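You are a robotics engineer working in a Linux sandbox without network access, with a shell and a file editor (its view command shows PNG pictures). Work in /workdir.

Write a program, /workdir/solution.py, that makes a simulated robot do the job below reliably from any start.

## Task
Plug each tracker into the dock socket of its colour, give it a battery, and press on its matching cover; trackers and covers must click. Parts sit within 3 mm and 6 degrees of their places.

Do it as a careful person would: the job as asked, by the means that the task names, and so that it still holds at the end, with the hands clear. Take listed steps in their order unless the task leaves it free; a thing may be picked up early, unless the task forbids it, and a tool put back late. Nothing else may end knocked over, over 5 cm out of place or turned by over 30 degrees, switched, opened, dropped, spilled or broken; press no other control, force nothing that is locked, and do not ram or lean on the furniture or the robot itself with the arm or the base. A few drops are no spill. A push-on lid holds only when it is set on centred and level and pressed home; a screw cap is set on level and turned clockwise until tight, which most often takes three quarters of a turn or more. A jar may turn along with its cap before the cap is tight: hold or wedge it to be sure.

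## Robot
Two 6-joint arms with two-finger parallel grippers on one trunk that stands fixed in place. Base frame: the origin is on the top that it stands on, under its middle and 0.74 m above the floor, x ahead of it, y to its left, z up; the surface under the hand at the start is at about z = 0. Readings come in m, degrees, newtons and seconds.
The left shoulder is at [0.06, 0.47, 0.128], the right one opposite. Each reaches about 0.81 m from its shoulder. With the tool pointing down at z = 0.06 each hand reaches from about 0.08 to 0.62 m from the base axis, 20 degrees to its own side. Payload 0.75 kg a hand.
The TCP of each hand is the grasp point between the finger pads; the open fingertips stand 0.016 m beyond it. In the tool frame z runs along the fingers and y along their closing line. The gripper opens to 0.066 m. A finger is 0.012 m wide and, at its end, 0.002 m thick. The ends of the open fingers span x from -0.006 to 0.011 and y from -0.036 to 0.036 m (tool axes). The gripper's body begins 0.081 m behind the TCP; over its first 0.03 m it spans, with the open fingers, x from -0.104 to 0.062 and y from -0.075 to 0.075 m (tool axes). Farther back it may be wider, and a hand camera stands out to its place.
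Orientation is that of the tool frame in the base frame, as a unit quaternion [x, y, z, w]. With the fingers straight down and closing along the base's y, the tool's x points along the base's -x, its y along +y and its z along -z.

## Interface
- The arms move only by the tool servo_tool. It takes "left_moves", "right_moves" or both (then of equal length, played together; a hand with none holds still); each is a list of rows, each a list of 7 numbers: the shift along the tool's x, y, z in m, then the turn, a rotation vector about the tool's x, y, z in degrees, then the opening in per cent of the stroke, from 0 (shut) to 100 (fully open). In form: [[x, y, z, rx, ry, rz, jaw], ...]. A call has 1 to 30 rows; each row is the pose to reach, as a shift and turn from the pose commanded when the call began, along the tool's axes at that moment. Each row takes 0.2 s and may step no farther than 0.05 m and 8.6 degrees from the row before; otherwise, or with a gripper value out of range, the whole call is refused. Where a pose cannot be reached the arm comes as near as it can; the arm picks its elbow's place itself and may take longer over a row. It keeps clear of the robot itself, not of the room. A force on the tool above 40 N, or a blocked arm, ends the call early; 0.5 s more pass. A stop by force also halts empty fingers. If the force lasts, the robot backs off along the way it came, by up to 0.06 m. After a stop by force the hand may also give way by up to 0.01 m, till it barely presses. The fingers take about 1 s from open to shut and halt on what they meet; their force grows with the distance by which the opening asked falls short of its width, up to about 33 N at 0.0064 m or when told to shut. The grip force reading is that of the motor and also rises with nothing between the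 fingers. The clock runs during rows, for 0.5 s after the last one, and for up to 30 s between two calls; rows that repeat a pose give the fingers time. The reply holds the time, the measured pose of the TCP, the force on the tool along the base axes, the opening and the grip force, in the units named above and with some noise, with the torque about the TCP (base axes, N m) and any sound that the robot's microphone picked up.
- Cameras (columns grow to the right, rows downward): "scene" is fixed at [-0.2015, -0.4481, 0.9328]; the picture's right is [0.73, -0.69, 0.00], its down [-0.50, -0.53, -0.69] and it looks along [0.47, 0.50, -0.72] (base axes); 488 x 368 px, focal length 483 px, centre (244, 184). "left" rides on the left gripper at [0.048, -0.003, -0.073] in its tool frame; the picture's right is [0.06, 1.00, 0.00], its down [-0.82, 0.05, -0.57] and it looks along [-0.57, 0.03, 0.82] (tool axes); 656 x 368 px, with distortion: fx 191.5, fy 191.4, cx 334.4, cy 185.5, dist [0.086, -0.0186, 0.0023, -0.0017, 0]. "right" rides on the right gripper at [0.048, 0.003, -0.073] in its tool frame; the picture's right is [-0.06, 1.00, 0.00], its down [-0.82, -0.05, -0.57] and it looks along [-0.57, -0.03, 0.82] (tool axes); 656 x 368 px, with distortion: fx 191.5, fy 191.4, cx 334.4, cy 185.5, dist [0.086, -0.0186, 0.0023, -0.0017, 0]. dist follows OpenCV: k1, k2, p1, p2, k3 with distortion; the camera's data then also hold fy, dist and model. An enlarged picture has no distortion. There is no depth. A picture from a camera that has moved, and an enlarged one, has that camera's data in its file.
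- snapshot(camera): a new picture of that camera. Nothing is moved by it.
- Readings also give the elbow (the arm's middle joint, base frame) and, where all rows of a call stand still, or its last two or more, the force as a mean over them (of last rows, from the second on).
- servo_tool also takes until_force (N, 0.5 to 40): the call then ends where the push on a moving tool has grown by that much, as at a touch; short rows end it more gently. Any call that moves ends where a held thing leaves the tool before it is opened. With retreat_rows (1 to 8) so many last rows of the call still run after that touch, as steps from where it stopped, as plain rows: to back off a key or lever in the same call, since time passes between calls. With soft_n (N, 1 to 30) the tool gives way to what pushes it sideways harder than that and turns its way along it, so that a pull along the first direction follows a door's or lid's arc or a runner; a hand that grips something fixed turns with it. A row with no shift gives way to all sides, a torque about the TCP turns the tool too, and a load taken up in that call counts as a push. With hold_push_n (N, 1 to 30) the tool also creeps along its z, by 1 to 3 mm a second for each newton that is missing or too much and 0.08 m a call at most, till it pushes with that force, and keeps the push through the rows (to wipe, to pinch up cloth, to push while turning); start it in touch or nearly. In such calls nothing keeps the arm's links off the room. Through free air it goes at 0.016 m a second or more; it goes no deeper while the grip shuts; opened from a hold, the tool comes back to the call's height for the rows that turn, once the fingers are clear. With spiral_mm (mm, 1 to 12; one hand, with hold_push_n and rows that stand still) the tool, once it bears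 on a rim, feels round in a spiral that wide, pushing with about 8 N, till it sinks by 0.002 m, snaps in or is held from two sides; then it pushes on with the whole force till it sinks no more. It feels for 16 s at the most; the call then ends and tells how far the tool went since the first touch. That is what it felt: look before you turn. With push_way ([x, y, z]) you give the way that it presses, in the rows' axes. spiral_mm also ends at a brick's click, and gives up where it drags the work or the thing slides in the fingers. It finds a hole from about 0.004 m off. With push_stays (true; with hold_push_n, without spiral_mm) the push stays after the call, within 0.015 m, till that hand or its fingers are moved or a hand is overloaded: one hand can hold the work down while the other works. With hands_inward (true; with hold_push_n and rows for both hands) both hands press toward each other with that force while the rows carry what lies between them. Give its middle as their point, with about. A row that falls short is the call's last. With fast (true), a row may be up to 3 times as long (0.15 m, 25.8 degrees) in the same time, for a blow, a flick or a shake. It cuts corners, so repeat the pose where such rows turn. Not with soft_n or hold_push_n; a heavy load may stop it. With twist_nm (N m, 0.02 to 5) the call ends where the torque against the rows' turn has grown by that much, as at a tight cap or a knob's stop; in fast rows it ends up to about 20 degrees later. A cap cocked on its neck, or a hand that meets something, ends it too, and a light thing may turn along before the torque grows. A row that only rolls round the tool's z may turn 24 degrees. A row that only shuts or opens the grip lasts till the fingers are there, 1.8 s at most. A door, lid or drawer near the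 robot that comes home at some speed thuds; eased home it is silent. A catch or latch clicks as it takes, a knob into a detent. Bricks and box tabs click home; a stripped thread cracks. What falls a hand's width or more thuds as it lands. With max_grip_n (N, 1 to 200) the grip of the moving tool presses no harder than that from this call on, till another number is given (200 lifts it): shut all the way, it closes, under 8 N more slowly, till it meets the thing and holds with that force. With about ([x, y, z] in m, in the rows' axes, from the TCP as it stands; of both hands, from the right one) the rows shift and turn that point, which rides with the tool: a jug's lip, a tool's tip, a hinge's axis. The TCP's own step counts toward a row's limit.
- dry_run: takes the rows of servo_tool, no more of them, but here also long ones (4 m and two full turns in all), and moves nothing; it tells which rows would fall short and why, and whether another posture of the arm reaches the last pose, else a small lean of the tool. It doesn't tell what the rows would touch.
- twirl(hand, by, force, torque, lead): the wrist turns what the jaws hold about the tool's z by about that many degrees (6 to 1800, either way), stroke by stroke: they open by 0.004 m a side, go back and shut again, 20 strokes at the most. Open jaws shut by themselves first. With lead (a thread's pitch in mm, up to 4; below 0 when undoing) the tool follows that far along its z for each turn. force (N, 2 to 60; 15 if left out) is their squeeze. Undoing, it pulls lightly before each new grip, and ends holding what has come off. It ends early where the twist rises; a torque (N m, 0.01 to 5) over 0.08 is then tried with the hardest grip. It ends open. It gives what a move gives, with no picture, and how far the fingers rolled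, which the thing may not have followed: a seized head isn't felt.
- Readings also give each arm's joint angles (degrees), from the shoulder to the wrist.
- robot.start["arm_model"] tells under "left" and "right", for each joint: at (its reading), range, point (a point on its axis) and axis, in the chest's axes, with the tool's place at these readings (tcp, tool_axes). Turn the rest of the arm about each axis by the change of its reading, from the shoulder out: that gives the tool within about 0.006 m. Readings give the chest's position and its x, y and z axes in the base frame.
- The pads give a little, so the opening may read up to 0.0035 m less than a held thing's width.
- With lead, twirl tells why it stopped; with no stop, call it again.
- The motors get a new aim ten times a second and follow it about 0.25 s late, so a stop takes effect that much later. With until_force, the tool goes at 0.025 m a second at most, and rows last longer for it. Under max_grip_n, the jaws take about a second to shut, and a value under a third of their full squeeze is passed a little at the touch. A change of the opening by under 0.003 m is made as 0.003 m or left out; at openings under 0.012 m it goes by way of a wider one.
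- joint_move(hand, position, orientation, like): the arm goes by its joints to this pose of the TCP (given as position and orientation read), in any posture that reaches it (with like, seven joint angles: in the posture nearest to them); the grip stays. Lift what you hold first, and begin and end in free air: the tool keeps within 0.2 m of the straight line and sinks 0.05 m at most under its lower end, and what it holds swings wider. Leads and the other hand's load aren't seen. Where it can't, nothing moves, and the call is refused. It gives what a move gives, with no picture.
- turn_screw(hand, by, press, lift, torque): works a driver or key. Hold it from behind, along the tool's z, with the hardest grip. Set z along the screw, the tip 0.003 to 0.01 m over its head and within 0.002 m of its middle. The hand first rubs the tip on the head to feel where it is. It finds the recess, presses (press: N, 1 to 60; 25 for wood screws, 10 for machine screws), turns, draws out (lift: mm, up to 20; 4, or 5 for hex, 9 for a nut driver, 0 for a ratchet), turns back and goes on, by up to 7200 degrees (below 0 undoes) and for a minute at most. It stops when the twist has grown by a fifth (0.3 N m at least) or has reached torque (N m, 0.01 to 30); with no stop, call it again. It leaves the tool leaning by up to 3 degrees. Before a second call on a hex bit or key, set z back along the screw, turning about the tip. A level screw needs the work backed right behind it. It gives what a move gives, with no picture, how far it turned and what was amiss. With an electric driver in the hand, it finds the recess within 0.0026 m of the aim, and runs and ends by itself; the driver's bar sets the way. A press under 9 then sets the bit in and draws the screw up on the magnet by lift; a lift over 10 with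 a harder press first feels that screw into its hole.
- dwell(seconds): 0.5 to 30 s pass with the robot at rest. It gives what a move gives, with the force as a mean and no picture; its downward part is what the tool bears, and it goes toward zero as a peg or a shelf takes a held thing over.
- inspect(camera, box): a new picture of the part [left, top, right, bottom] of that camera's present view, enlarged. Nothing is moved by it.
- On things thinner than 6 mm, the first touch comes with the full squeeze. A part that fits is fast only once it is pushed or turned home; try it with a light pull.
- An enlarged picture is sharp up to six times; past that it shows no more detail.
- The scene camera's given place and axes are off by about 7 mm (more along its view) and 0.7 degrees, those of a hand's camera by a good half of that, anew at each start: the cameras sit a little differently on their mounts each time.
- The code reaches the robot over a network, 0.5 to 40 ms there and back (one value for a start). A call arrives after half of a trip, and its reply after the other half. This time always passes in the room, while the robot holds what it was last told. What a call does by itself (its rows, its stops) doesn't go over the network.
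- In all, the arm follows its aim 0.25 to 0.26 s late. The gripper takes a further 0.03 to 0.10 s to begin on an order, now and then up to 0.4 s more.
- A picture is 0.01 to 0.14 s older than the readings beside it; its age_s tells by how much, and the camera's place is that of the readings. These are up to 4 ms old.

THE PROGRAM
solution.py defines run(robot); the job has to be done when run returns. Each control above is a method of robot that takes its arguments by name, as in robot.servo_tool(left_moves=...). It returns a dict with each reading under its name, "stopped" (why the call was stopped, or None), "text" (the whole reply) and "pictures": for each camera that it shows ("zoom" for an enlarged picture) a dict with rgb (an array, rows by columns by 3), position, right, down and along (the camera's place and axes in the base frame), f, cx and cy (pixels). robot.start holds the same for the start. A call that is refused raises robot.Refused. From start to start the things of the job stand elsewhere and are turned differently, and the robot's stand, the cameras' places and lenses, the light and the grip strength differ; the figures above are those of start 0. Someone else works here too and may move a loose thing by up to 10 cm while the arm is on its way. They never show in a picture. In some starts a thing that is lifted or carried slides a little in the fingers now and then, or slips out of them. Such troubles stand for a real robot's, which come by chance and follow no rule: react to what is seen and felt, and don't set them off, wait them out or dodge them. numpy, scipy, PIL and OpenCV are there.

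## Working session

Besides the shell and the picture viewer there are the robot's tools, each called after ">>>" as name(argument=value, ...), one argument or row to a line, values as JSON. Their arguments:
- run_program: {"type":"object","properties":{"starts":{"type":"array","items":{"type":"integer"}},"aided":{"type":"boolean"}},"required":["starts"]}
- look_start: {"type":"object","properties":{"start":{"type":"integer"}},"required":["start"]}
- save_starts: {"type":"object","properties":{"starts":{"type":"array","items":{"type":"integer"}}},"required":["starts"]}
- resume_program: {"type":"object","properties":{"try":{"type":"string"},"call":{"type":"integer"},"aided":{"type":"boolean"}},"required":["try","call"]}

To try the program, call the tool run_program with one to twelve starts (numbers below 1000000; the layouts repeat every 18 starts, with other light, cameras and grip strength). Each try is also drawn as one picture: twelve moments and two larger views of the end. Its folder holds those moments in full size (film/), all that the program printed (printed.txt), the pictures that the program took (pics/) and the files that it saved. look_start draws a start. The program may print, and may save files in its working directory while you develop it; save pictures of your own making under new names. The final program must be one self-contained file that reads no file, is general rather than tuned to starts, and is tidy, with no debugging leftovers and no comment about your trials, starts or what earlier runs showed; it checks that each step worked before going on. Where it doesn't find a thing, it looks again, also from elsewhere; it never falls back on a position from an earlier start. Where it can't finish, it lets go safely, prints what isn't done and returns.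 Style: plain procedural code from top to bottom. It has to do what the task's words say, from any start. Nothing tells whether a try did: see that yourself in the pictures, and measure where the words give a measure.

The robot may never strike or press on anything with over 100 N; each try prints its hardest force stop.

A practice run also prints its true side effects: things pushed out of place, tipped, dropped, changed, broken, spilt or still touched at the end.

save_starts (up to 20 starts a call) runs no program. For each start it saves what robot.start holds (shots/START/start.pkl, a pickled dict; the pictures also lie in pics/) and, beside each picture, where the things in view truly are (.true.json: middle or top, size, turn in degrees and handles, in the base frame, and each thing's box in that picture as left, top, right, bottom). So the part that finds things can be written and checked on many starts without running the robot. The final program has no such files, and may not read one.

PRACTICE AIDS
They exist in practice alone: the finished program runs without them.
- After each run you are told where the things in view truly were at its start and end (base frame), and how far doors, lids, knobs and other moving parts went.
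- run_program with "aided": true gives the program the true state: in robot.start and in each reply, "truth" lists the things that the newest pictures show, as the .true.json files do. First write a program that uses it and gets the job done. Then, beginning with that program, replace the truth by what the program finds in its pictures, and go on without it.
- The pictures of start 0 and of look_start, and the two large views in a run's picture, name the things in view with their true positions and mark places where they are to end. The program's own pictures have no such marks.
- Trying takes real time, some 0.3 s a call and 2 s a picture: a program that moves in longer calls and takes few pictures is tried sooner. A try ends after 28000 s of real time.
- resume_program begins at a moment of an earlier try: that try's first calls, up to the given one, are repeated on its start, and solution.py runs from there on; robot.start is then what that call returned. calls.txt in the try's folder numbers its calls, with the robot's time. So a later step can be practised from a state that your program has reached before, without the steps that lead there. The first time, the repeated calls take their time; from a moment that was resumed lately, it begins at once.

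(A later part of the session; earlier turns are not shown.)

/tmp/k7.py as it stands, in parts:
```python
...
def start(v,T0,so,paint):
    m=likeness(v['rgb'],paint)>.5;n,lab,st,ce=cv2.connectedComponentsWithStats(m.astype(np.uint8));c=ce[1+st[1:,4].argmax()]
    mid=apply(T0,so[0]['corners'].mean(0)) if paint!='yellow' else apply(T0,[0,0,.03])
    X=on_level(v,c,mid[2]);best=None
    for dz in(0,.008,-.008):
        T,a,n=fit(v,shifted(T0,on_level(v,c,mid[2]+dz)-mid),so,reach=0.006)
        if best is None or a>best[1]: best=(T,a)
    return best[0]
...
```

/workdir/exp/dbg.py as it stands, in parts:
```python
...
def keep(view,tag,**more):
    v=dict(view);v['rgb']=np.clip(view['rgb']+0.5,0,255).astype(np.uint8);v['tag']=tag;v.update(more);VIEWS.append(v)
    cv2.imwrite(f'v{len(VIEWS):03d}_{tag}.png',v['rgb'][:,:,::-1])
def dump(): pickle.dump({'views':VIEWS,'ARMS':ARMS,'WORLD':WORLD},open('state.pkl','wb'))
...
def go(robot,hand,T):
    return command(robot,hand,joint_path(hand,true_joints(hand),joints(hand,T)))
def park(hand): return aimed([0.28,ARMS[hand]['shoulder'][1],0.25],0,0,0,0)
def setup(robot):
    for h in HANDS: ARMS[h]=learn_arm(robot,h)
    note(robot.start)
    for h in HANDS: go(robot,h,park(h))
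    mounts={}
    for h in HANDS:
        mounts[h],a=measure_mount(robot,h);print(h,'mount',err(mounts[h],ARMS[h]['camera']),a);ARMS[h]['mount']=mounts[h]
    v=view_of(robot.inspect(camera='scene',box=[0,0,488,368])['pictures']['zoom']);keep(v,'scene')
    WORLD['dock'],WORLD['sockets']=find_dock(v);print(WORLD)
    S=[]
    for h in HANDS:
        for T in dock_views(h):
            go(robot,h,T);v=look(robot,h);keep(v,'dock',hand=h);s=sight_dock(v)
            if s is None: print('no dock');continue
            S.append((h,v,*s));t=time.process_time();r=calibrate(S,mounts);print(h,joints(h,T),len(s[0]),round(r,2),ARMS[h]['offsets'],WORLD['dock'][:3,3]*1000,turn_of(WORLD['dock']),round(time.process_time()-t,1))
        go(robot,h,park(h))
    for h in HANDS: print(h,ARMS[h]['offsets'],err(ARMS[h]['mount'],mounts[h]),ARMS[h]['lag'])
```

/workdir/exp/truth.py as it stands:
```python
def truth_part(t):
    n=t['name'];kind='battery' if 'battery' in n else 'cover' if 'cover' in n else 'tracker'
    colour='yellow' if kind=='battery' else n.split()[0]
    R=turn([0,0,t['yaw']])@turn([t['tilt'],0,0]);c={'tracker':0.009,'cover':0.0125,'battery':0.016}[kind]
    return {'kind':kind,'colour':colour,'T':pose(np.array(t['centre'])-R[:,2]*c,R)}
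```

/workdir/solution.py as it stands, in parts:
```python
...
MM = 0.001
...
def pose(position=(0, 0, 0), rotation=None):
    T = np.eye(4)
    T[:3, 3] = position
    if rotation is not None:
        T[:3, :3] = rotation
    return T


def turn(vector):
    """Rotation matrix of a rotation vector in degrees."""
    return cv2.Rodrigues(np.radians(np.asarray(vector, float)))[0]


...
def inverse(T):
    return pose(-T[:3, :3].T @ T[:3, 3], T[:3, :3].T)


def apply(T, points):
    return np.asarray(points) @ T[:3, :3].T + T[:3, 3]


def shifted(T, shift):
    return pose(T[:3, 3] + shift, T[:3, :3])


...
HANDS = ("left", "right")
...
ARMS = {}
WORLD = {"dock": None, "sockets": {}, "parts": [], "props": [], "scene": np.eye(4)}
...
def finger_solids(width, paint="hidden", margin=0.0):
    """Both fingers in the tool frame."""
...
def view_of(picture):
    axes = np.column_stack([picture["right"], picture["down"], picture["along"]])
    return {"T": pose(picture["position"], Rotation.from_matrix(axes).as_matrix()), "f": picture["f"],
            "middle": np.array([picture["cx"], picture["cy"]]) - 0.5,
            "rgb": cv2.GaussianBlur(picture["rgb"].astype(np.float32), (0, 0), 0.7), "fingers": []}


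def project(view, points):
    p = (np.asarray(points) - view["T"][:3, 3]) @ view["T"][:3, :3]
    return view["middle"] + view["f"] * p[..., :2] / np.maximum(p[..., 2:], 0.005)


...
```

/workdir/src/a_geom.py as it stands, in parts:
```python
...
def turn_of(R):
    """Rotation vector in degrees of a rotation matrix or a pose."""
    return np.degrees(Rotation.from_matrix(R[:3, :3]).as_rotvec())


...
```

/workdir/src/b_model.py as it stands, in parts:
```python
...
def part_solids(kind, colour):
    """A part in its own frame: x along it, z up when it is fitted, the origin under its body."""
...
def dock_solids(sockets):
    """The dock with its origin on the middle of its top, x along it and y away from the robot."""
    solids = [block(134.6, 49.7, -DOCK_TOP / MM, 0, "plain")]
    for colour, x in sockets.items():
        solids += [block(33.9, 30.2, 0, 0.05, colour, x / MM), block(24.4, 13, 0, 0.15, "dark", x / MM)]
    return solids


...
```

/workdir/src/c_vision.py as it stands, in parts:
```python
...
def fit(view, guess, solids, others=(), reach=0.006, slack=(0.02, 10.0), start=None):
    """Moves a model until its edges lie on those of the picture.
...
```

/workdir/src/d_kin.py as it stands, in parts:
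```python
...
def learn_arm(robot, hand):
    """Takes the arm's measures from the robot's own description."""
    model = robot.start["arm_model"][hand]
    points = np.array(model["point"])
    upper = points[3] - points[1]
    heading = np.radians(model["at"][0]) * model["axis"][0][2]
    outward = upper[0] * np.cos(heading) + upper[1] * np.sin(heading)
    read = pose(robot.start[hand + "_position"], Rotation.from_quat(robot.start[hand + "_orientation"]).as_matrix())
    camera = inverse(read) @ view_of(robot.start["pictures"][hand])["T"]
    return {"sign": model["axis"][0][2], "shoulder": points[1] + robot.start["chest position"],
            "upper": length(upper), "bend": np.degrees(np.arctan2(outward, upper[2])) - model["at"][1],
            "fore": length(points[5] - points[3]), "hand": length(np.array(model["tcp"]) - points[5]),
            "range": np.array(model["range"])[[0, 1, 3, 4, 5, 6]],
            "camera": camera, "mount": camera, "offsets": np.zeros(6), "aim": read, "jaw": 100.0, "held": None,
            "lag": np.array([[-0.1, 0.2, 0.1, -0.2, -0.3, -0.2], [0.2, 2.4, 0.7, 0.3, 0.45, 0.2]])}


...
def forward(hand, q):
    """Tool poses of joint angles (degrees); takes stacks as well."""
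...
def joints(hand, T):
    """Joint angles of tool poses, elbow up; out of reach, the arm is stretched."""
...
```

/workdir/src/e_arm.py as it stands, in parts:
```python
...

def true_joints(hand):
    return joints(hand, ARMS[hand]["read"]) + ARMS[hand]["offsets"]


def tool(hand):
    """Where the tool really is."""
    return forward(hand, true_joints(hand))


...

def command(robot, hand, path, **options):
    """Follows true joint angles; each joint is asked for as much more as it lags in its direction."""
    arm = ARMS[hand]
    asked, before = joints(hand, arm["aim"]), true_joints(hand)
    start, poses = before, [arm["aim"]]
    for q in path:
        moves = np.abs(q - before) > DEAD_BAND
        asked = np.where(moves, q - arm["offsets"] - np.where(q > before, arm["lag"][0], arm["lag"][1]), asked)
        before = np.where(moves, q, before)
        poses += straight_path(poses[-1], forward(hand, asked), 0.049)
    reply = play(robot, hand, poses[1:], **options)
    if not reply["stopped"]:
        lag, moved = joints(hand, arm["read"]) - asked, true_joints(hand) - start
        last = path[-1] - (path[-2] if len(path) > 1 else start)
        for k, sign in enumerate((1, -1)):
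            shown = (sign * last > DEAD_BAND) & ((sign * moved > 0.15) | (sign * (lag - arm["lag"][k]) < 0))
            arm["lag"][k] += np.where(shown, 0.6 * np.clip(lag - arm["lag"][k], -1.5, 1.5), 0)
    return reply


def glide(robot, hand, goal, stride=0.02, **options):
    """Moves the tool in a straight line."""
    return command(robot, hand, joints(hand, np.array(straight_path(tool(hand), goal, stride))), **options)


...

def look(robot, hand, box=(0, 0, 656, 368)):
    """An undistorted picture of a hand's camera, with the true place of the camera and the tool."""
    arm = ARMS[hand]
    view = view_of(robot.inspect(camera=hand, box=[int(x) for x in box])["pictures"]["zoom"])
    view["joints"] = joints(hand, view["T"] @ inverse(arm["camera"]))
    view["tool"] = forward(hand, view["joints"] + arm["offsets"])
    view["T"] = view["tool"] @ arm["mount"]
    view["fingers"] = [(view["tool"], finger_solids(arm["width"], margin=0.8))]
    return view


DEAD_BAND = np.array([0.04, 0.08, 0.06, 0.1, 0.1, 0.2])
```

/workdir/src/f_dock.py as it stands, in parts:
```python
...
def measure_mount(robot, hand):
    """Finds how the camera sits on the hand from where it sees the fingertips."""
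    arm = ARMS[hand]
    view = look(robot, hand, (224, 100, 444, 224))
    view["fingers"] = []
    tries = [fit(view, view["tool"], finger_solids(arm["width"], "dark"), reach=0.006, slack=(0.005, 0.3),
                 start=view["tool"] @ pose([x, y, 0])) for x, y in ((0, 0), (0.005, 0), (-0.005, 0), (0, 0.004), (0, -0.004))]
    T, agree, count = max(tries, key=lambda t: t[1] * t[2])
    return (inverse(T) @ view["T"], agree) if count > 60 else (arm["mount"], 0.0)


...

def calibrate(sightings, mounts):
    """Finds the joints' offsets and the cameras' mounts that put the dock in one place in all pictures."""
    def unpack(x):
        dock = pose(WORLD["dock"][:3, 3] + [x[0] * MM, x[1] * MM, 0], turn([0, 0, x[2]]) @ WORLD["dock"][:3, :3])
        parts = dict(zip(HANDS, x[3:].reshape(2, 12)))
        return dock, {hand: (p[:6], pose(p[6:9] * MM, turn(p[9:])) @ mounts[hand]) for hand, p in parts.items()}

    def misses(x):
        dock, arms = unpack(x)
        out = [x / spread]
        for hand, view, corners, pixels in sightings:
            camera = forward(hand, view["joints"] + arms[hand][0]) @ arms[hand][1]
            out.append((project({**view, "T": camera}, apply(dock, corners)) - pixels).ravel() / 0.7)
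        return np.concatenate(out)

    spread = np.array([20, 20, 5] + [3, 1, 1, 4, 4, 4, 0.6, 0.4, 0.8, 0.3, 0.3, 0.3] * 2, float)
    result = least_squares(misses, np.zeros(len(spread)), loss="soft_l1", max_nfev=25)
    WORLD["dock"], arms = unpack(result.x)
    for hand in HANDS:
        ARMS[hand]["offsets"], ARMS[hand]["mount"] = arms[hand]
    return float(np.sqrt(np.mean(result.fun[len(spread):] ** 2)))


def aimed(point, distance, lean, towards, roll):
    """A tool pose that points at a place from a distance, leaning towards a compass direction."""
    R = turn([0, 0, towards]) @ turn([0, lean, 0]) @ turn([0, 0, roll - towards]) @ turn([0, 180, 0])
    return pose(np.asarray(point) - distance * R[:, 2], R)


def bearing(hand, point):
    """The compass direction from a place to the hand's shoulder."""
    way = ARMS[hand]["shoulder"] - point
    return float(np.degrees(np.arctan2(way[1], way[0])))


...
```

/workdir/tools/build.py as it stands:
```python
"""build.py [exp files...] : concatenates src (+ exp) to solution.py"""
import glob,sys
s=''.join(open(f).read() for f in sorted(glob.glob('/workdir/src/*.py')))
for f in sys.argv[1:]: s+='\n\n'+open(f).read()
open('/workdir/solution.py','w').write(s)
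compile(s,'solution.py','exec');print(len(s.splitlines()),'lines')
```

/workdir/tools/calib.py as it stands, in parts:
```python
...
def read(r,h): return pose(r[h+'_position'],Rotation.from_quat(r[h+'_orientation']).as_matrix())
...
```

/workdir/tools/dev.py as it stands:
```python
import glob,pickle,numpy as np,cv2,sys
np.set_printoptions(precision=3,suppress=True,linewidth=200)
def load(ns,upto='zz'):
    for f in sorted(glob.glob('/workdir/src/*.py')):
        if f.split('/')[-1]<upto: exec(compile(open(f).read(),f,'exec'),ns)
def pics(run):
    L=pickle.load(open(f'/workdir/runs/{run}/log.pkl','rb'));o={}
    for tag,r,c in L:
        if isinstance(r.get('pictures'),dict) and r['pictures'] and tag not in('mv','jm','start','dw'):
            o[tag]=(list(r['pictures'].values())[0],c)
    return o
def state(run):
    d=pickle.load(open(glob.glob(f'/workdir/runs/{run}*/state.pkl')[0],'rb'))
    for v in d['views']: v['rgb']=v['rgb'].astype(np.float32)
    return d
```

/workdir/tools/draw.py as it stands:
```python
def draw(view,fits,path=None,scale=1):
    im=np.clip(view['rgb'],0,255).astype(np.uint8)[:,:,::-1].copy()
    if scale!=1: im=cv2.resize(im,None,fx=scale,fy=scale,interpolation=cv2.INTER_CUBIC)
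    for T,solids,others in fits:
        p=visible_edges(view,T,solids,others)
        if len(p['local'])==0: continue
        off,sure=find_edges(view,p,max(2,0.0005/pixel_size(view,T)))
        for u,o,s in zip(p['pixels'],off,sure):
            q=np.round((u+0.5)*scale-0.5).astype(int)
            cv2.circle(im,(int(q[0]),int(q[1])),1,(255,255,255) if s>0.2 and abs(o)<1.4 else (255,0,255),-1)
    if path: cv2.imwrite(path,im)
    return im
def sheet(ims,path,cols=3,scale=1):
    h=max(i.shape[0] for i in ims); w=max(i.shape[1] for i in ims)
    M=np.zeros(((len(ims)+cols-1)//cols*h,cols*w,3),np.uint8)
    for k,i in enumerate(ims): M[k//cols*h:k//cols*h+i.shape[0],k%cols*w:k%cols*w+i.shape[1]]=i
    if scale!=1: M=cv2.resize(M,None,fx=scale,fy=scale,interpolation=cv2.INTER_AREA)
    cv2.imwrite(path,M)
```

```bash
cd /workdir
python3 - <<'E'
p='/workdir/src/d_kin.py';s=open(p).read()
s=s.replace('"offsets": np.zeros(6),','"offsets": np.zeros(6), "base": np.eye(4),')
s+='''

def placed(hand, q):
    """Where the tool really is at these joint readings."""
    return ARMS[hand]["base"] @ forward(hand, q + ARMS[hand]["offsets"])


def posture(hand, T):
    """The joint readings at which the tool really has this pose."""
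    return joints(hand, inverse(ARMS[hand]["base"]) @ T) - ARMS[hand]["offsets"]
'''
open(p,'w').write(s)
p='/workdir/src/e_arm.py';s=open(p).read()
s=s.replace('''def true_joints(hand):
    return joints(hand, ARMS[hand]["read"]) + ARMS[hand]["offsets"]


def tool(hand):
    """Where the tool really is."""
    return forward(hand, true_joints(hand))
''','''def angles(hand):
    return joints(hand, ARMS[hand]["read"])


def tool(hand):
    return placed(hand, angles(hand))
''').replace("true_joints","angles").replace('q - arm["offsets"] - np.where','q - np.where').replace("joints(hand, np.array(straight_path","posture(hand, np.array(straight_path").replace("Follows true joint angles","Follows joint angles")
s=s.replace("def command(robot, hand, path, **options):","def command(robot, hand, path, rest=1, **options):").replace("poses[1:], **options","poses[1:] + poses[-1:] * rest, **options")
i=s.index("def look(");j=s.index("DEAD_BAND = ")
s=s[:i]+'''def frame_for(picture, camera, points, margin):
    """The box of a camera's picture that holds these points."""
    rows, columns = picture["rgb"].shape[:2]
    if points is None:
        return [0, 0, columns, rows]
    p = apply(inverse(camera), points)
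    flat = np.clip(p[:, :2] / np.maximum(p[:, 2:], 0.01), -1.8, 1.8)
    square = np.minimum((flat ** 2).sum(1, keepdims=True), 3.5)
    k1, k2 = picture.get("dist", (0, 0))[:2]
    pixels = flat * (1 + k1 * square + k2 * square ** 2) * picture["f"] + [picture["cx"], picture["cy"]]
    half = np.maximum(np.ptp(pixels, axis=0) / 2 + margin * picture["f"] / max(p[:, 2].mean(), 0.05), 25)
    half = np.minimum(np.maximum(half, half[::-1] * [1.0, 0.5]), [columns / 2, rows / 2])
    middle = np.clip((pixels.min(0) + pixels.max(0)) / 2, half, [columns, rows] - half)
    return [int(x) for x in (*(middle - half), *(middle + half))]


def look(robot, hand, points=None, margin=0.015):
    """An undistorted picture of a hand's camera, enlarged round these points."""
    arm = ARMS[hand]
    box = frame_for(robot.start["pictures"][hand], tool(hand) @ arm["mount"], points, margin)
    view = view_of(robot.inspect(camera=hand, box=box)["pictures"]["zoom"])
    view["joints"] = joints(hand, view["T"] @ inverse(arm["camera"]))
    view["tool"] = placed(hand, view["joints"])
    view["T"] = view["tool"] @ arm["mount"]
    view["fingers"] = [(view["tool"], finger_solids(arm["width"], margin=0.8))]
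    return view


'''+s[j:]
open(p,'w').write(s)
p='/workdir/src/f_dock.py';s=open(p).read()
s=s.replace('look(robot, hand, (224, 100, 444, 224))','look(robot, hand, apply(tool(hand), [(0, -0.05, 0.02), (0, 0.05, 0.02), (0, 0, -0.02)]), 0.008)')
i=s.index("def calibrate(");j=s.index("def aimed(")
s=s[:i]+'''def calibrate(sightings, mounts):
    """Finds the errors of each arm's stand, joints and camera that put the dock in one place in all pictures."""
    def unpack(x):
        dock = pose(WORLD["dock"][:3, 3] + [x[0] * MM, x[1] * MM, 0], turn([0, 0, x[2]]) @ WORLD["dock"][:3, :3])
        for hand, p in zip(HANDS, x[3:].reshape(2, -1)):
            arm = ARMS[hand]
            arm["offsets"], arm["mount"] = p[:6], pose(p[6:9] * MM, turn(p[9:12])) @ mounts[hand]
            arm["base"] = pose(arm["shoulder"] + p[12:15] * MM, turn([*p[15:], 0])) @ pose(-arm["shoulder"])
        return dock

    def misses(x):
        dock = unpack(x)
        out = [x / spread]
        for hand, view, corners, pixels in sightings:
            camera = placed(hand, view["joints"]) @ ARMS[hand]["mount"]
            out.append((project({**view, "T": camera}, apply(dock, corners)) - pixels).ravel() / view["f"] / 0.002)
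        return np.concatenate(out)

    spread = np.array([30, 30, 6] + [2, 2, 2, 3, 3, 2, 0.6, 0.4, 0.8, 0.3, 0.3, 0.3, 8, 8, 4, 1.5, 1.5] * 2, float)
    result = least_squares(misses, np.zeros(len(spread)), max_nfev=8)
    WORLD["dock"] = unpack(result.x)
    return float(np.sqrt(np.mean(result.fun[len(spread):] ** 2)))


'''+s[j:]
open(p,'w').write(s)
p='/workdir/exp/dbg.py';s=open(p).read()
s=s.replace("true_joints(hand),joints(hand,T))","angles(hand),posture(hand,T)),rest=2").replace("v=look(robot,h);keep(v,'dock'","v=look(robot,h,apply(WORLD['dock'],[(x,y,0) for x in(-.12,.12) for y in(-.03,.03)]),0.03);keep(v,'dock'").replace(";print(WORLD)","")
open(p,'w').write(s)
E
cat > exp/e1.py <<'E'
def dock_views(hand):
    centre = WORLD["dock"][:3, 3]
    home = bearing(hand, centre)
    side = 1 if hand == "left" else -1
    o=[aimed(centre, distance, lean, home + side * aside, 180 + home + roll*side)
            for distance, lean, aside, roll in ((0.19, 30, 10, 45), (0.14, 18, 0, -40), (0.14, 18, 10, -120),
                                                (0.24, 45, 25, -30), (0.24, 45, -5, 60), (0.15, 20, 20, 135),(0.2,25,0,0),(0.3,35,0,0))]
    for x,y,z,lean,tow in((0.3,0.25,0.2,0,0),(0.4,0.35,0.15,0,0),(0.28,0.47,0.2,0,0),(0.4,0.47,0.15,20,90),(0.2,0.25,0.12,0,0),(0.3,0.25,0.12,40,90),(0.25,0.2,0.15,30,0),(0.2,0.12,0.15,0,0)):
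        p=np.array([x,y*side,z]);d=centre-p
        o.append(aimed(p,0,lean,tow*side,np.degrees(np.arctan2(d[1],d[0]))))
    return o
def run(robot):
    setup(robot)
    r=robot.snapshot(camera='scene');WORLD['truth']=r['truth']
    for t in r['truth']:
        if 'holder' in t['name'] or 'leaf' in t['name'] or t['centre'][0]>0.44: continue
        h='left' if t['centre'][1]>-0.05 else 'right'
        go(robot,h,aimed([*t['centre'][:2],0.16],0,0,0,180+bearing(h,t['centre'])));glide(robot,h,shifted(tool(h),[0,0,-0.08]))
        keep(look(robot,h,[t['centre']],0.05),'part',hand=h,truth=t);glide(robot,h,shifted(tool(h),[0,0,0.1]));go(robot,h,park(h))
    dump()
E
python3 tools/build.py exp/dbg.py exp/e1.py
```

```text
664 lines
```

>>> run_program(
  starts=[0,3,7],
  aided=true,
)

```text
start 0: the program ran to its end; ended at 189 s after 109 calls; force stops 0; side effects: none; picture: runs/011_start0/film.png
truly, at the start (base frame, m): backup battery middle [0.123, -0.024, 0.016], turned 138.0 degrees; backup battery middle [0.249, 0.08, 0.016], turned -56.0 degrees; backup battery middle [0.483, -0.245, 0.016], turned -105.0 degrees; blue tracker middle [0.205, 0.171, 0.014], turned -24.0 degrees; blue tracker cover middle [0.332, 0.531, 0.013], turned 31.0 degrees; orange tracker middle [0.425, 0.485, 0.014], turned 156.0 degrees; orange tracker cover middle [0.556, 0.308, 0.013], turned 81.0 degrees; green tracker middle [0.186, 0.358, 0.014], turned -170.0 degrees; green tracker cover middle [0.283, 0.465, 0.013], turned 12.0 degrees; battery holder middle [0.335, -0.25, 0.01], turned -90.0 degrees; tracker holder middle [0.335, 0.285, 0.011], turned -90.0 degrees
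truly, at the end (base frame, m): backup battery middle [0.123, -0.024, 0.016], turned 138.0 degrees; backup battery middle [0.249, 0.08, 0.016], turned -56.0 degrees; backup battery middle [0.483, -0.245, 0.016], turned -105.0 degrees; blue tracker middle [0.205, 0.171, 0.014], turned -24.0 degrees; blue tracker cover middle [0.332, 0.531, 0.013], turned 31.0 degrees; orange tracker middle [0.425, 0.485, 0.014], turned 156.0 degrees; orange tracker cover middle [0.556, 0.308, 0.013], turned 81.0 degrees; green tracker middle [0.186, 0.358, 0.014], turned -170.0 degrees; green tracker cover middle [0.283, 0.465, 0.013], turned 12.0 degrees; tracker holder middle [0.335, 0.285, 0.011], turned -90.0 degrees; battery holder middle [0.335, -0.25, 0.01], turned -90.0 degrees
] 0.4
right [ 60.96  29.37  61.05   0.    71.58 -40.  ] 10 0.57 [-0.47  0.15 -0.24 -1.95  2.37 -0.68] [337.9   47.65  35.  ] [ -0.    -0.   -90.71] 0.3
right [  63.05   29.85   60.26   -3.89   72.31 -117.3 ] 11 0.56 [-0.45 -0.19 -0.19 -1.99  2.57 -0.62] [337.42  46.92  35.  ] [ -0.    -0.   -90.76] 0.5
right [ 83.15  -0.01 105.91 -43.4   49.01  14.16] 10 0.55 [-0.33  0.03 -0.32 -1.84  2.79 -0.32] [335.86  46.65  35.  ] [ -0.    -0.   -90.97] 0.5
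right [ 55.7   -9.59 116.63  14.93  29.26  44.61] 12 0.58 [-0.24 -1.58 -0.23 -2.08  3.1  -0.21] [335.76  45.88  35.  ] [ -0.    -0.   -90.98] 0.3
right [ 65.72  27.97  62.31  -8.68  71.63 141.18] 10 0.6 [-0.43 -1.85 -0.18 -2.12  3.12 -0.65] [337.17  45.87  35.  ] [ -0.    -0.   -90.79] 0.6
right [60.96 14.99 76.    0.   64.01 -0.  ] 10 0.6 [-0.45 -1.93 -0.21 -2.13  3.12 -0.68] [337.42  45.95  35.  ] [ -0.    -0.   -90.76] 0.4
right [60.96 -7.92 95.84  0.   57.09 -0.  ] 11 0.6 [-0.45 -2.06 -0.16 -2.13  3.08 -0.68] [337.45  45.99  35.  ] [ -0.    -0.   -90.76] 0.6
right [ 42.51  -6.09 102.4    0.    83.69 -37.7 ] 12 0.62 [-0.33 -1.   -0.37 -2.05  3.16 -0.35] [336.1   45.83  35.  ] [ -0.    -0.   -90.94] 0.7
right [ 19.44   2.07 102.61   0.    75.32 -77.1 ] 12 0.62 [-0.32 -0.42 -0.22 -2.05  3.01 -0.33] [336.06  45.89  35.  ] [ -0.    -0.   -90.94] 0.5
right [  0.   -26.2  120.76   0.    85.45 -82.11] 12 0.61 [-0.31 -0.45 -0.19 -2.05  2.99 -0.3 ] [335.99  45.89  35.  ] [ -0.    -0.   -90.95] 0.7
right [ -11.36    0.21  107.28   20.1    77.4  -111.7 ] 12 0.61 [-0.31 -0.51 -0.19 -2.02  2.98 -0.31] [335.98  45.94  35.  ] [ -0.    -0.   -90.95] 0.6
right [ 57.53 -14.38 126.66   0.    67.72  -6.04] 12 0.6 [-0.33 -0.48 -0.28 -2.02  3.02 -0.35] [336.11  46.03  35.  ] [ -0.    -0.   -90.93] 0.8
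right [ 20.9  -10.53 132.97  48.91  52.82 -88.44] 12 0.6 [-0.32 -0.52 -0.18 -2.03  2.94 -0.33] [336.06  45.98  35.  ] [ -0.    -0.   -90.94] 0.8
right [ 42.97   9.87  97.69  20.01  95.03 -27.49] 12 0.59 [-0.32 -0.51 -0.19 -2.04  2.95 -0.32] [336.06  45.96  35.  ] [ -0.    -0.   -90.94] 0.8
right [68.2   5.05 98.83 -0.   76.12 18.89] 12 0.59 [-0.31 -0.56 -0.13 -2.04  2.93 -0.3 ] [335.97  45.9   35.  ] [ -0.    -0.   -90.95] 0.6
left [ 2.05 -0.16 -0.16 -3.59 -3.01 -0.58] [0.95 1.07 0.53 0.39 0.11 0.01] [[-0.1  -0.27 -0.23 -0.86 -0.32  0.07]
 [ 0.52  0.85  0.44 -0.56  0.02  0.7 ]]
right [-0.31 -0.56 -0.13 -2.04  2.93 -0.3 ] [ 0.36 -0.64 -0.15 -0.28  0.33 -0.01] [[ 0.05 -0.53 -0.17 -0.78 -0.22  0.1 ]
 [ 0.01  0.86  0.67 -0.63  0.35 -0.1 ]]

start 3: the program ran to its end; ended at 223 s after 118 calls; force stops 0; side effects: none; picture: runs/011_start3/film.png
truly, at the start (base frame, m): backup battery middle [0.418, -0.147, 0.016], turned 156.0 degrees; backup battery middle [0.162, 0.001, 0.016], turned -142.0 degrees; backup battery middle [0.249, -0.203, 0.016], turned 47.0 degrees; blue tracker middle [0.42, 0.16, 0.014], turned -59.0 degrees; blue tracker cover middle [0.437, 0.345, 0.013], turned -159.0 degrees; orange tracker middle [0.398, -0.041, 0.014], turned -107.0 degrees; orange tracker cover middle [0.209, 0.043, 0.013], turned -94.0 degrees; green tracker middle [0.211, 0.146, 0.014], turned -147.0 degrees; green tracker cover middle [0.076, 0.26, 0.013], turned -92.0 degrees; tracker holder middle [0.285, 0.235, 0.011], turned -90.0 degrees; leaflet middle [0.581, 0.01, 0.133], turned -91.0 degrees; battery holder middle [0.285, -0.3, 0.01], turned -90.0 degrees
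truly, at the end (base frame, m): backup battery middle [0.418, -0.147, 0.016], turned 156.0 degrees; backup battery middle [0.162, 0.001, 0.016], turned -142.0 degrees; backup battery middle [0.249, -0.203, 0.016], turned 47.0 degrees; blue tracker middle [0.42, 0.16, 0.014], turned -59.0 degrees; blue tracker cover middle [0.437, 0.345, 0.013], turned -159.0 degrees; orange tracker middle [0.398, -0.041, 0.014], turned -107.0 degrees; orange tracker cover middle [0.209, 0.043, 0.013], turned -94.0 degrees; green tracker middle [0.211, 0.146, 0.014], turned -147.0 degrees; green tracker cover middle [0.076, 0.26, 0.013], turned -92.0 degrees; battery holder middle [0.285, -0.3, 0.01], turned -90.0 degrees; tracker holder middle [0.285, 0.235, 0.011], turned -90.0 degrees
.39  88.64   0.    61.97 -40.  ] 10 0.22 [-0.97 -0.06 -0.    1.74  0.88  2.5 ] [285.06   1.26  35.  ] [  0.     0.   -89.54] 0.2
right [  67.36   11.77   88.11   -4.33   62.58 -116.08] 12 0.22 [-1.21 -0.42  0.41  1.96  0.66  2.15] [285.71   0.78  35.  ] [  0.     0.   -89.44] 0.3
right [ 93.93 -14.34 121.3  -45.88  52.92  21.19] 10 0.22 [-0.9  -0.19  0.27  2.09  0.86  2.77] [283.15   0.66  35.  ] [  0.     0.   -89.76] 0.3
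right [ 57.42 -26.35 131.29  16.75  31.84  41.81] 12 0.22 [-0.81 -0.33  0.11  2.11  0.98  2.93] [282.52   0.78  35.  ] [  0.     0.   -89.84] 0.4
right [ 70.6   10.2   89.23  -9.62  62.76 143.83] 10 0.25 [-0.88 -0.54  0.17  2.07  0.97  2.77] [283.02   0.83  35.  ] [  0.     0.   -89.77] 0.4
right [64.84 -1.66 97.85  0.   58.81 -0.  ] 10 0.25 [-0.86 -0.56  0.18  2.07  0.96  2.81] [282.92   0.82  35.  ] [  0.     0.   -89.79] 0.4
right [ 64.84 -24.08 110.61   0.    58.47  -0.  ] 11 0.26 [-0.79 -0.65  0.28  2.08  0.91  2.97] [282.41   0.73  35.  ] [  0.     0.   -89.85] 0.6
right [ 42.5   -6.06 102.36   0.    83.7  -52.07] 12 0.27 [-0.68 -0.27  0.21  2.14  0.93  3.21] [281.45   0.64  35.  ] [  0.     0.   -89.97] 0.4
right [ 19.43   2.1  102.56   0.    75.34 -89.53] 12 0.27 [-0.69 -0.14  0.28  2.13  0.87  3.21] [281.44   0.6   35.  ] [  0.     0.   -89.97] 0.4
right [  0.   -26.17 120.72   0.    85.45 -89.99] 12 0.28 [-0.67 -0.39  0.35  2.13  0.87  3.24] [281.26   0.45  35.  ] [  0.     0.   -89.99] 0.6
right [ -11.36    0.24  107.24   20.1    77.41 -120.97] 12 0.27 [-0.67 -0.37  0.37  2.13  0.86  3.25] [281.24   0.44  35.  ] [  0.     0.   -89.99] 0.9
right [ 57.51 -14.36 126.63   0.    67.73 -14.64] 12 0.27 [-0.67 -0.35  0.35  2.13  0.87  3.24] [281.27   0.45  35.  ] [  0.     0.   -89.99] 0.4
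right [  20.89  -10.51  132.94   48.91   52.83 -102.81] 12 0.26 [-0.67 -0.35  0.36  2.13  0.86  3.24] [281.27   0.45  35.  ] [  0.     0.   -89.99] 0.8
right [ 42.96   9.89  97.64  20.    95.05 -40.67] 11 0.26 [-0.68 -0.34  0.33  2.13  0.88  3.23] [281.29   0.44  35.  ] [  0.     0.   -89.98] 0.7
right [68.18  5.07 98.8  -0.   76.14 12.18] 11 0.27 [-0.68 -0.33  0.33  2.13  0.88  3.23] [281.31   0.45  35.  ] [  0.     0.   -89.98] 0.8
left [-0.2   0.    0.1   0.67  1.   -1.9 ] [-0.36  0.47  0.07  0.14 -0.07  0.04] [[ 0.03 -0.64  0.06 -0.04 -0.38  0.13]
 [-0.61  0.64  0.38  0.05  0.26 -0.62]]
right [-0.68 -0.33  0.33  2.13  0.88  3.23] [-0.11 -0.11  0.4  -0.27  0.1   0.07] [[-0.21 -0.96 -0.05  0.56 -0.4  -0.42]
 [-0.94  0.49  0.78  0.17  0.24 -1.09]]

start 7: the program crashed; ended at 7 s after 5 calls; force stops 0; side effects: none; picture: runs/011_start7/film.png
truly, at the start (base frame, m): backup battery middle [0.478, -0.311, 0.016], turned -173.0 degrees; backup battery middle [0.408, -0.293, 0.016], turned -124.0 degrees; backup battery middle [0.339, -0.219, 0.016], turned 85.0 degrees; blue tracker middle [0.423, 0.349, 0.014], turned -76.0 degrees; blue tracker cover middle [0.28, 0.43, 0.013], turned -112.0 degrees; orange tracker middle [0.409, 0.052, 0.014], turned 109.0 degrees; orange tracker cover middle [0.356, 0.306, 0.013], turned -75.0 degrees; green tracker middle [0.204, 0.38, 0.014], turned 65.0 degrees; green tracker cover middle [0.56, 0.256, 0.013], turned -3.0 degrees; tracker holder middle [0.285, 0.185, 0.011], turned -90.0 degrees; leaflet middle [0.553, -0.037, 0.133], turned -90.0 degrees; battery holder middle [0.285, -0.35, 0.01], turned -90.0 degrees
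truly, at the end (base frame, m): backup battery middle [0.408, -0.293, 0.016], turned -124.0 degrees; backup battery middle [0.339, -0.219, 0.016], turned 85.0 degrees; blue tracker middle [0.423, 0.349, 0.014], turned -76.0 degrees; blue tracker cover middle [0.28, 0.43, 0.013], turned -112.0 degrees; orange tracker middle [0.409, 0.052, 0.014], turned 109.0 degrees; orange tracker cover middle [0.356, 0.306, 0.013], turned -75.0 degrees; green tracker middle [0.204, 0.38, 0.014], turned 65.0 degrees; green tracker cover middle [0.56, 0.256, 0.013], turned -3.0 degrees; battery holder middle [0.285, -0.35, 0.01], turned -90.0 degrees; tracker holder middle [0.285, 0.185, 0.011], turned -90.0 degrees; ticket machine cover middle [0.008, 0.83, 0.242], turned to -0.0 degrees (shut 0.0, open 105.0)
truly, parts that move: ticket machine cover turns from 0 (shut) to 105 (open) degrees: -0 at the start, -0 to -0 on the way, -0 at the end
left mount [-2.68  0.13  4.51  0.09 -0.35 -0.25] 0.8761061946902655
right mount [ 1.77 -1.41 -0.84  0.44 -0.07  0.02] 1.0
Traceback (most recent call last):
  File "solution.py", line 657, in run
    setup(robot)
    ~~~~~^^^^^^^
  File "solution.py", line 634, in setup
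    WORLD['dock'],WORLD['sockets']=find_dock(v)
    ^^^^^^^^^^^^^^^^^^^^^^^^^^^^^^
TypeError: cannot unpack non-iterable NoneType object
```

```bash
cd /workdir; cat > /tmp/e.py <<'E'
exec(open('/workdir/tools/dev.py').read());load(globals());exec(open('/workdir/exp/truth.py').read());exec(open('/workdir/tools/draw.py').read())
import copy
np.set_printoptions(precision=2)
def err(A,B): return np.concatenate([(A[:3,3]-B[:3,3])*1000,turn_of(A[:3,:3]@B[:3,:3].T)])
def redo(v):
    h=v['hand'];v['tool']=placed(h,v['joints']);v['T']=v['tool']@ARMS[h]['mount'];v['fingers']=[(v['tool'],v['fingers'][0][1])]
ims=[]
for run in ('011_start0','011_start3'):
    d=state(run);ARMS.update(d['ARMS']);WORLD.update(d['WORLD'])
    for h in HANDS: print(h,err(ARMS[h]['base']@pose(ARMS[h]['shoulder']),pose(ARMS[h]['shoulder'])))
    for v in d['views'][1:]:
        redo(v)
        if v['tag']=='dock':
            G=WORLD['dock'];so=dock_solids(WORLD['sockets']);T,a,n=fit(v,G,so,reach=0.008,slack=(0.02,5))
        else:
            p=truth_part(v['truth']);G=p['T'];so=part_solids(p['kind'],p['colour'])
            T,a,n=max([fit(v,G,so,reach=0.006,slack=(0.02,1),start=shifted(G,[x,y,0])) for x in(-.004,0,.004) for y in (-.004,0,.004)],key=lambda t:t[1]*t[2])
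            ims.append(draw(v,[(T,so,[])]))
        print(v['hand'],v['tag'],v['joints'].round(0),err(T,G).round(1),round(a,2),n,v['truth']['name'] if 'truth' in v else '')
sheet(ims,'view/a.png',4,0.6)
E
python3 /tmp/e.py
```

```text
left [-2.3  -2.03  2.26  0.52  0.15  0.  ]
right [ 2.31  2.03  0.89 -0.23  0.54  0.  ]
left dock [ 66.  -7. 108. -12.  50.  57.] [ 0.2 -0.4  0.1 -0.2 -0.1 -0. ] 1.0 702 
left dock [ 58.   9.  92.   3.  64. -40.] [0.  0.1 0.3 0.  0.2 0. ] 1.0 642 
left dock [  61.    9.   92.   -1.   65. -116.] [ 0.   0.   0.1  0.2 -0.   0. ] 1.0 870 
left dock [ 90. -17. 124. -43.  57.  23.] [-0.3 -0.3  0.  -0.   0.2 -0. ] 0.97 656 
left dock [ 51. -30. 133.  21.  36.  42.] [ 0.4  0.8 -0.8  0.1 -0.   0.2] 1.0 691 
left dock [ 65.   7.  93.  -6.  65. 145.] [-0.2 -0.2  0.3  0.1 -0.2  0.1] 1.0 814 
left dock [ 60.  -4. 101.   3.  61.   1.] [-0.2 -0.1  0.3 -0.1  0.   0. ] 1.0 764 
left dock [ 60. -27. 113.   3.  61.   1.] [-0.2  0.5 -0.4 -0.   0.  -0. ] 1.0 794 
left dock [ 42.  -7. 103.   5.  86. -43.] [-0.3  0.3  0.4  0.   0.1  0. ] 1.0 843 
left dock [ 19.   2. 103.   5.  78. -85.] [0.7 0.8 0.3 0.1 0.1 0. ] 1.0 798 
left dock [ -1. -27. 122.   4.  88. -85.] [-0.3  0.9  1.   0.1 -0.  -0. ] 1.0 711 
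left dock [ -12.   -0.  109.   25.   80. -118.] [ 0.4  1.4  0.1  0.2  0.  -0. ] 0.99 621 
left dock [ 58. -14. 127.   3.  70.  -3.] [-0.1  0.4  0.3 -0.1  0.1  0. ] 1.0 715 
left dock [ 21. -10. 133.  53.  56. -93.] [-0.  -0.3  0.4  0.  -0.  -0.1] 0.99 667 
left dock [ 43.  10.  98.  24.  97. -27.] [-0.6  0.6  0.6 -0.   0.1  0.1] 1.0 603 
left dock [ 68.   5. 100.   3.  78.  32.] [-0.6  0.3  0.3 -0.1  0.1  0. ] 1.0 618 
right dock [ 66.  11.  87. -10.  53.  53.] [-0.1 -0.1  0.   0.1 -0.2  0. ] 1.0 767 
right dock [ 62.  28.  64.  -0.  68. -38.] [-0.3 -0.3  0.7 -0.3  0.2  0.1] 0.98 680 
right dock [  64.   29.   61.   -3.   70. -116.] [ 0.1 -0.1  0.1 -0.2  0.  -0.1] 1.0 812 
right dock [ 85.   0. 107. -43.  47.  17.] [-0.4 -0.4  1.  -0.1  0.1 -0.1] 0.98 695 
right dock [ 57. -11. 118.  14.  26.  47.] [ 0.7 -0.7 -0.2  0.  -0.2 -0.1] 1.0 750 
right dock [ 66.  28.  63.  -7.  68. 141.] [-0.2  0.5  0.5  0.3 -0.4  0. ] 0.98 744 
right dock [62. 15. 77.  2. 61.  1.] [-0.4 -0.3  0.7 -0.1 -0.1  0. ] 0.98 724 
right dock [63. -8. 96.  1. 54.  2.] [-0.5 -0.4  0.6 -0.1  0.   0. ] 1.0 757 
right dock [ 43.  -7. 103.   2.  81. -37.] [-0.1 -0.5  0.3 -0.1  0.1 -0. ] 1.0 834 
right dock [ 19.   1. 104.   3.  72. -77.] [ 0.5 -0.7  0.2 -0.1  0.1  0. ] 0.99 621 
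right dock [ -1. -28. 122.   3.  82. -83.] [-0.2 -1.3  0.4 -0.1  0.2 -0. ] 0.99 665 
right dock [ -11.   -1.  108.   23.   75. -112.] [-0.2 -0.9  0.4 -0.1  0.1  0.1] 0.97 610 
right dock [ 58. -15. 127.   1.  65.  -5.] [ 0.4 -0.4 -0.  -0.1 -0.  -0. ] 0.99 561 
right dock [ 21. -11. 134.  51.  49. -88.] [-0.3 -0.3  0.4 -0.   0.   0.2] 0.99 577 
right dock [ 43.  10.  99.  22.  91. -27.] [-0.2  0.2 -0.1  0.   0.1  0. ] 1.0 795 
right dock [ 69.   6. 100.   2.  73.  20.] [-0.1  0.3  0.   0.1 -0.   0. ] 1.0 734 
left part [81. 32. 74.  3. 78.  1.] [ 0.  -1.1 -2.9  0.2  0.3 -1. ] 0.9 487 backup battery
left part [62. 18. 94.  3. 71.  0.] [ 3.3 -3.7 -3.6  0.3 -0.9 -0.7] 0.87 399 backup battery
left part [ 62.   2. 117.   3.  64.   0.] [ 3.4 -2.   0.1  0.1 -0.2 -0.9] 0.86 464 blue tracker
left part [-16.  -8. 128.   6.  62.  -2.] [10.1 -3.   0.1  0.5 -1.1 -0.8] 0.79 272 blue tracker cover
left part [ -5.   8. 109.   4.  66.  -0.] [ 8.2 -4.   1.9 -0.1  0.4 -1.3] 0.95 461 orange tracker
left part [ 39. -30. 148.   3.  64.   1.] [ 5.4 -1.3  1.8 -0.7  0.1 -0.9] 0.97 445 green tracker
left part [ -2. -16. 138.   4.  62.  -1.] [ 8.6 -1.7  1.8 -0.1 -0.2 -0.7] 0.79 339 green tracker cover
left [-0.46  0.87  1.11  0.02 -0.05  0.  ]
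right [ 0.46 -0.87  2.37  0.04  0.16  0.  ]
left dock [ 70.  -3. 103. -11.  51.  56.] [-0.1 -0.1 -0.  -0.  -0.1 -0. ] 1.0 771 
left dock [ 64.  14.  85.  -0.  62. -40.] [-0.   0.   0.3  0.1  0.1 -0. ] 1.0 684 
left dock [  67.   15.   84.   -5.   63. -116.] [ 0.   0.1 -0.2  0.1  0.1 -0. ] 1.0 824 
left dock [ 92. -12. 119. -46.  51.  20.] [0.  0.3 0.2 0.1 0.  0.1] 0.97 690 
left dock [ 57. -24. 129.  17.  29.  43.] [ 0.2  0.  -0.   0.  -0.1  0. ] 1.0 737 
left dock [ 70.  13.  85. -10.  63. 144.] [-0.2 -0.1  0.2  0.  -0.1  0. ] 1.0 752 
left dock [64.  2. 94.  0. 58.  1.] [-0.   0.1  0.3  0.1 -0.1  0. ] 0.99 732 
left dock [ 65. -21. 108.  -1.  57.   2.] [-0.1  0.3  0.4  0.  -0.   0. ] 1.0 763 
left dock [ 42.  -6. 102.   0.  83. -49.] [ 0.2  0.1  0.3  0.   0.1 -0. ] 1.0 834 
left dock [ 19.   2. 103.   0.  75. -86.] [ 0.4  0.5  0.1  0.   0.1 -0. ] 0.99 569 
left dock [ -1. -26. 121.  -0.  84. -87.] [-0.2  0.6  0.3  0.1  0.  -0. ] 1.0 675 
left dock [ -11.    1.  107.   20.   76. -118.] [ 0.2  0.4  0.3  0.   0.  -0. ] 0.99 537 
left dock [ 57. -15. 127.  -1.  66. -12.] [-0.1  0.3  0.2  0.   0.   0. ] 0.99 689 
left dock [ 21. -10. 133.  48.  52. -99.] [-0.2  0.  -0.  -0.   0.  -0.1] 0.99 620 
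left dock [ 42.  10.  98.  19.  94. -37.] [-0.1  0.2  0.1  0.   0.  -0. ] 1.0 834 
left dock [68.  5. 99. -1. 75. 15.] [ 0.  -0.1 -0.1 -0.  -0.1  0. ] 1.0 765 
right dock [ 71.  -6. 107. -11.  50.  56.] [ 0.2 -0.1  0.1  0.1 -0.2 -0. ] 1.0 770 
right dock [ 67.  11.  89.  -4.  61. -40.] [-0.2 -0.2  0.3 -0.1  0.2  0.1] 1.0 694 
right dock [  69.   12.   88.   -8.   62. -117.] [-0.   0.1 -0.1 -0.1  0.1 -0. ] 1.0 861 
right dock [ 96. -15. 121. -49.  53.  20.] [-0.1 -0.2  0.3 -0.   0.   0. ] 0.98 697 
right dock [ 59. -27. 131.  14.  30.  40.] [ 0.4 -0.  -0.4 -0.  -0.2 -0. ] 1.0 729 
right dock [ 72.  10.  89. -12.  62. 142.] [-0.2  0.2  0.4  0.  -0.2 -0. ] 1.0 714 
right dock [66. -1. 98. -3. 57. -2.] [-0.1 -0.1  0.3  0.  -0.1  0. ] 1.0 772 
right dock [ 66. -24. 111.  -3.  57.  -2.] [-0.3 -0.1 -0.  -0.  -0.1  0. ] 1.0 814 
right dock [ 43.  -6. 102.  -2.  83. -55.] [-0.  -0.3  0.1 -0.1  0.1 -0. ] 1.0 834 
right dock [ 20.   3. 103.  -1.  74. -93.] [ 0.4 -0.5 -0.  -0.1  0.1 -0. ] 0.99 567 
right dock [  0. -26. 121.  -1.  84. -94.] [-0.1 -0.5  0.6 -0.1  0.  -0. ] 1.0 675 
right dock [ -10.    1.  107.   20.   76. -125.] [ 0.2 -0.4 -0.  -0.1  0.1  0. ] 0.98 521 
right dock [ 58. -14. 126.  -3.  66. -18.] [-0.1 -0.4  0.2 -0.  -0.  -0. ] 0.99 675 
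right dock [  22.  -10.  133.   47.   52. -106.] [ 0.  -0.   0.1 -0.   0.   0. ] 0.99 632 
right dock [ 44.  10.  97.  17.  94. -44.] [-0.1 -0.2  0.  -0.   0.1 -0. ] 1.0 820 
right dock [69.  6. 99. -3. 75.  9.] [-0.1 -0.   0.3  0.1 -0.1  0. ] 1.0 759 
right part [43. 29. 78. -2. 72. -3.] [-2.7  2.  -2.7 -0.4 -1.  -0.1] 0.88 485 backup battery
left part [78. 28. 78. -1. 72.  2.] [-3.4  0.   1.7 -0.4 -0.9 -0.2] 0.83 530 backup battery
right part [ 56.   1. 119.  -3.  59.  -3.] [-3.5  1.7 -2.1  0.9  0.5 -0.6] 0.91 356 backup battery
left part [41. 27. 79. -1. 72.  2.] [-3.3  0.5 -0.2  0.   0.2  0.2] 0.77 372 blue tracker
left part [ 18.  13. 102.  -0.  63.   1.] [-3.4  0.9 -0.5  0.3  0.5  0.5] 0.99 494 blue tracker cover
left part [57. 51. 43. -1. 87.  2.] [-3.8  0.3  0.5 -0.2 -1.   0.2] 0.97 565 orange tracker
left part [71. 26. 86. -1. 69.  2.] [-3.6  0.4  0.1  0.5  0.8 -0.1] 1.0 481 orange tracker cover
left part [ 65.   7. 111.  -1.  62.   2.] [-3.9  0.2  1.2 -0.7 -0.4 -0.2] 0.85 437 green tracker
left part [ 86. -21. 141.  -1.  59.   2.] [-3.3 -0.5 -1.3 -1.1  0.3  0.5] 0.81 318 green tracker cover
```

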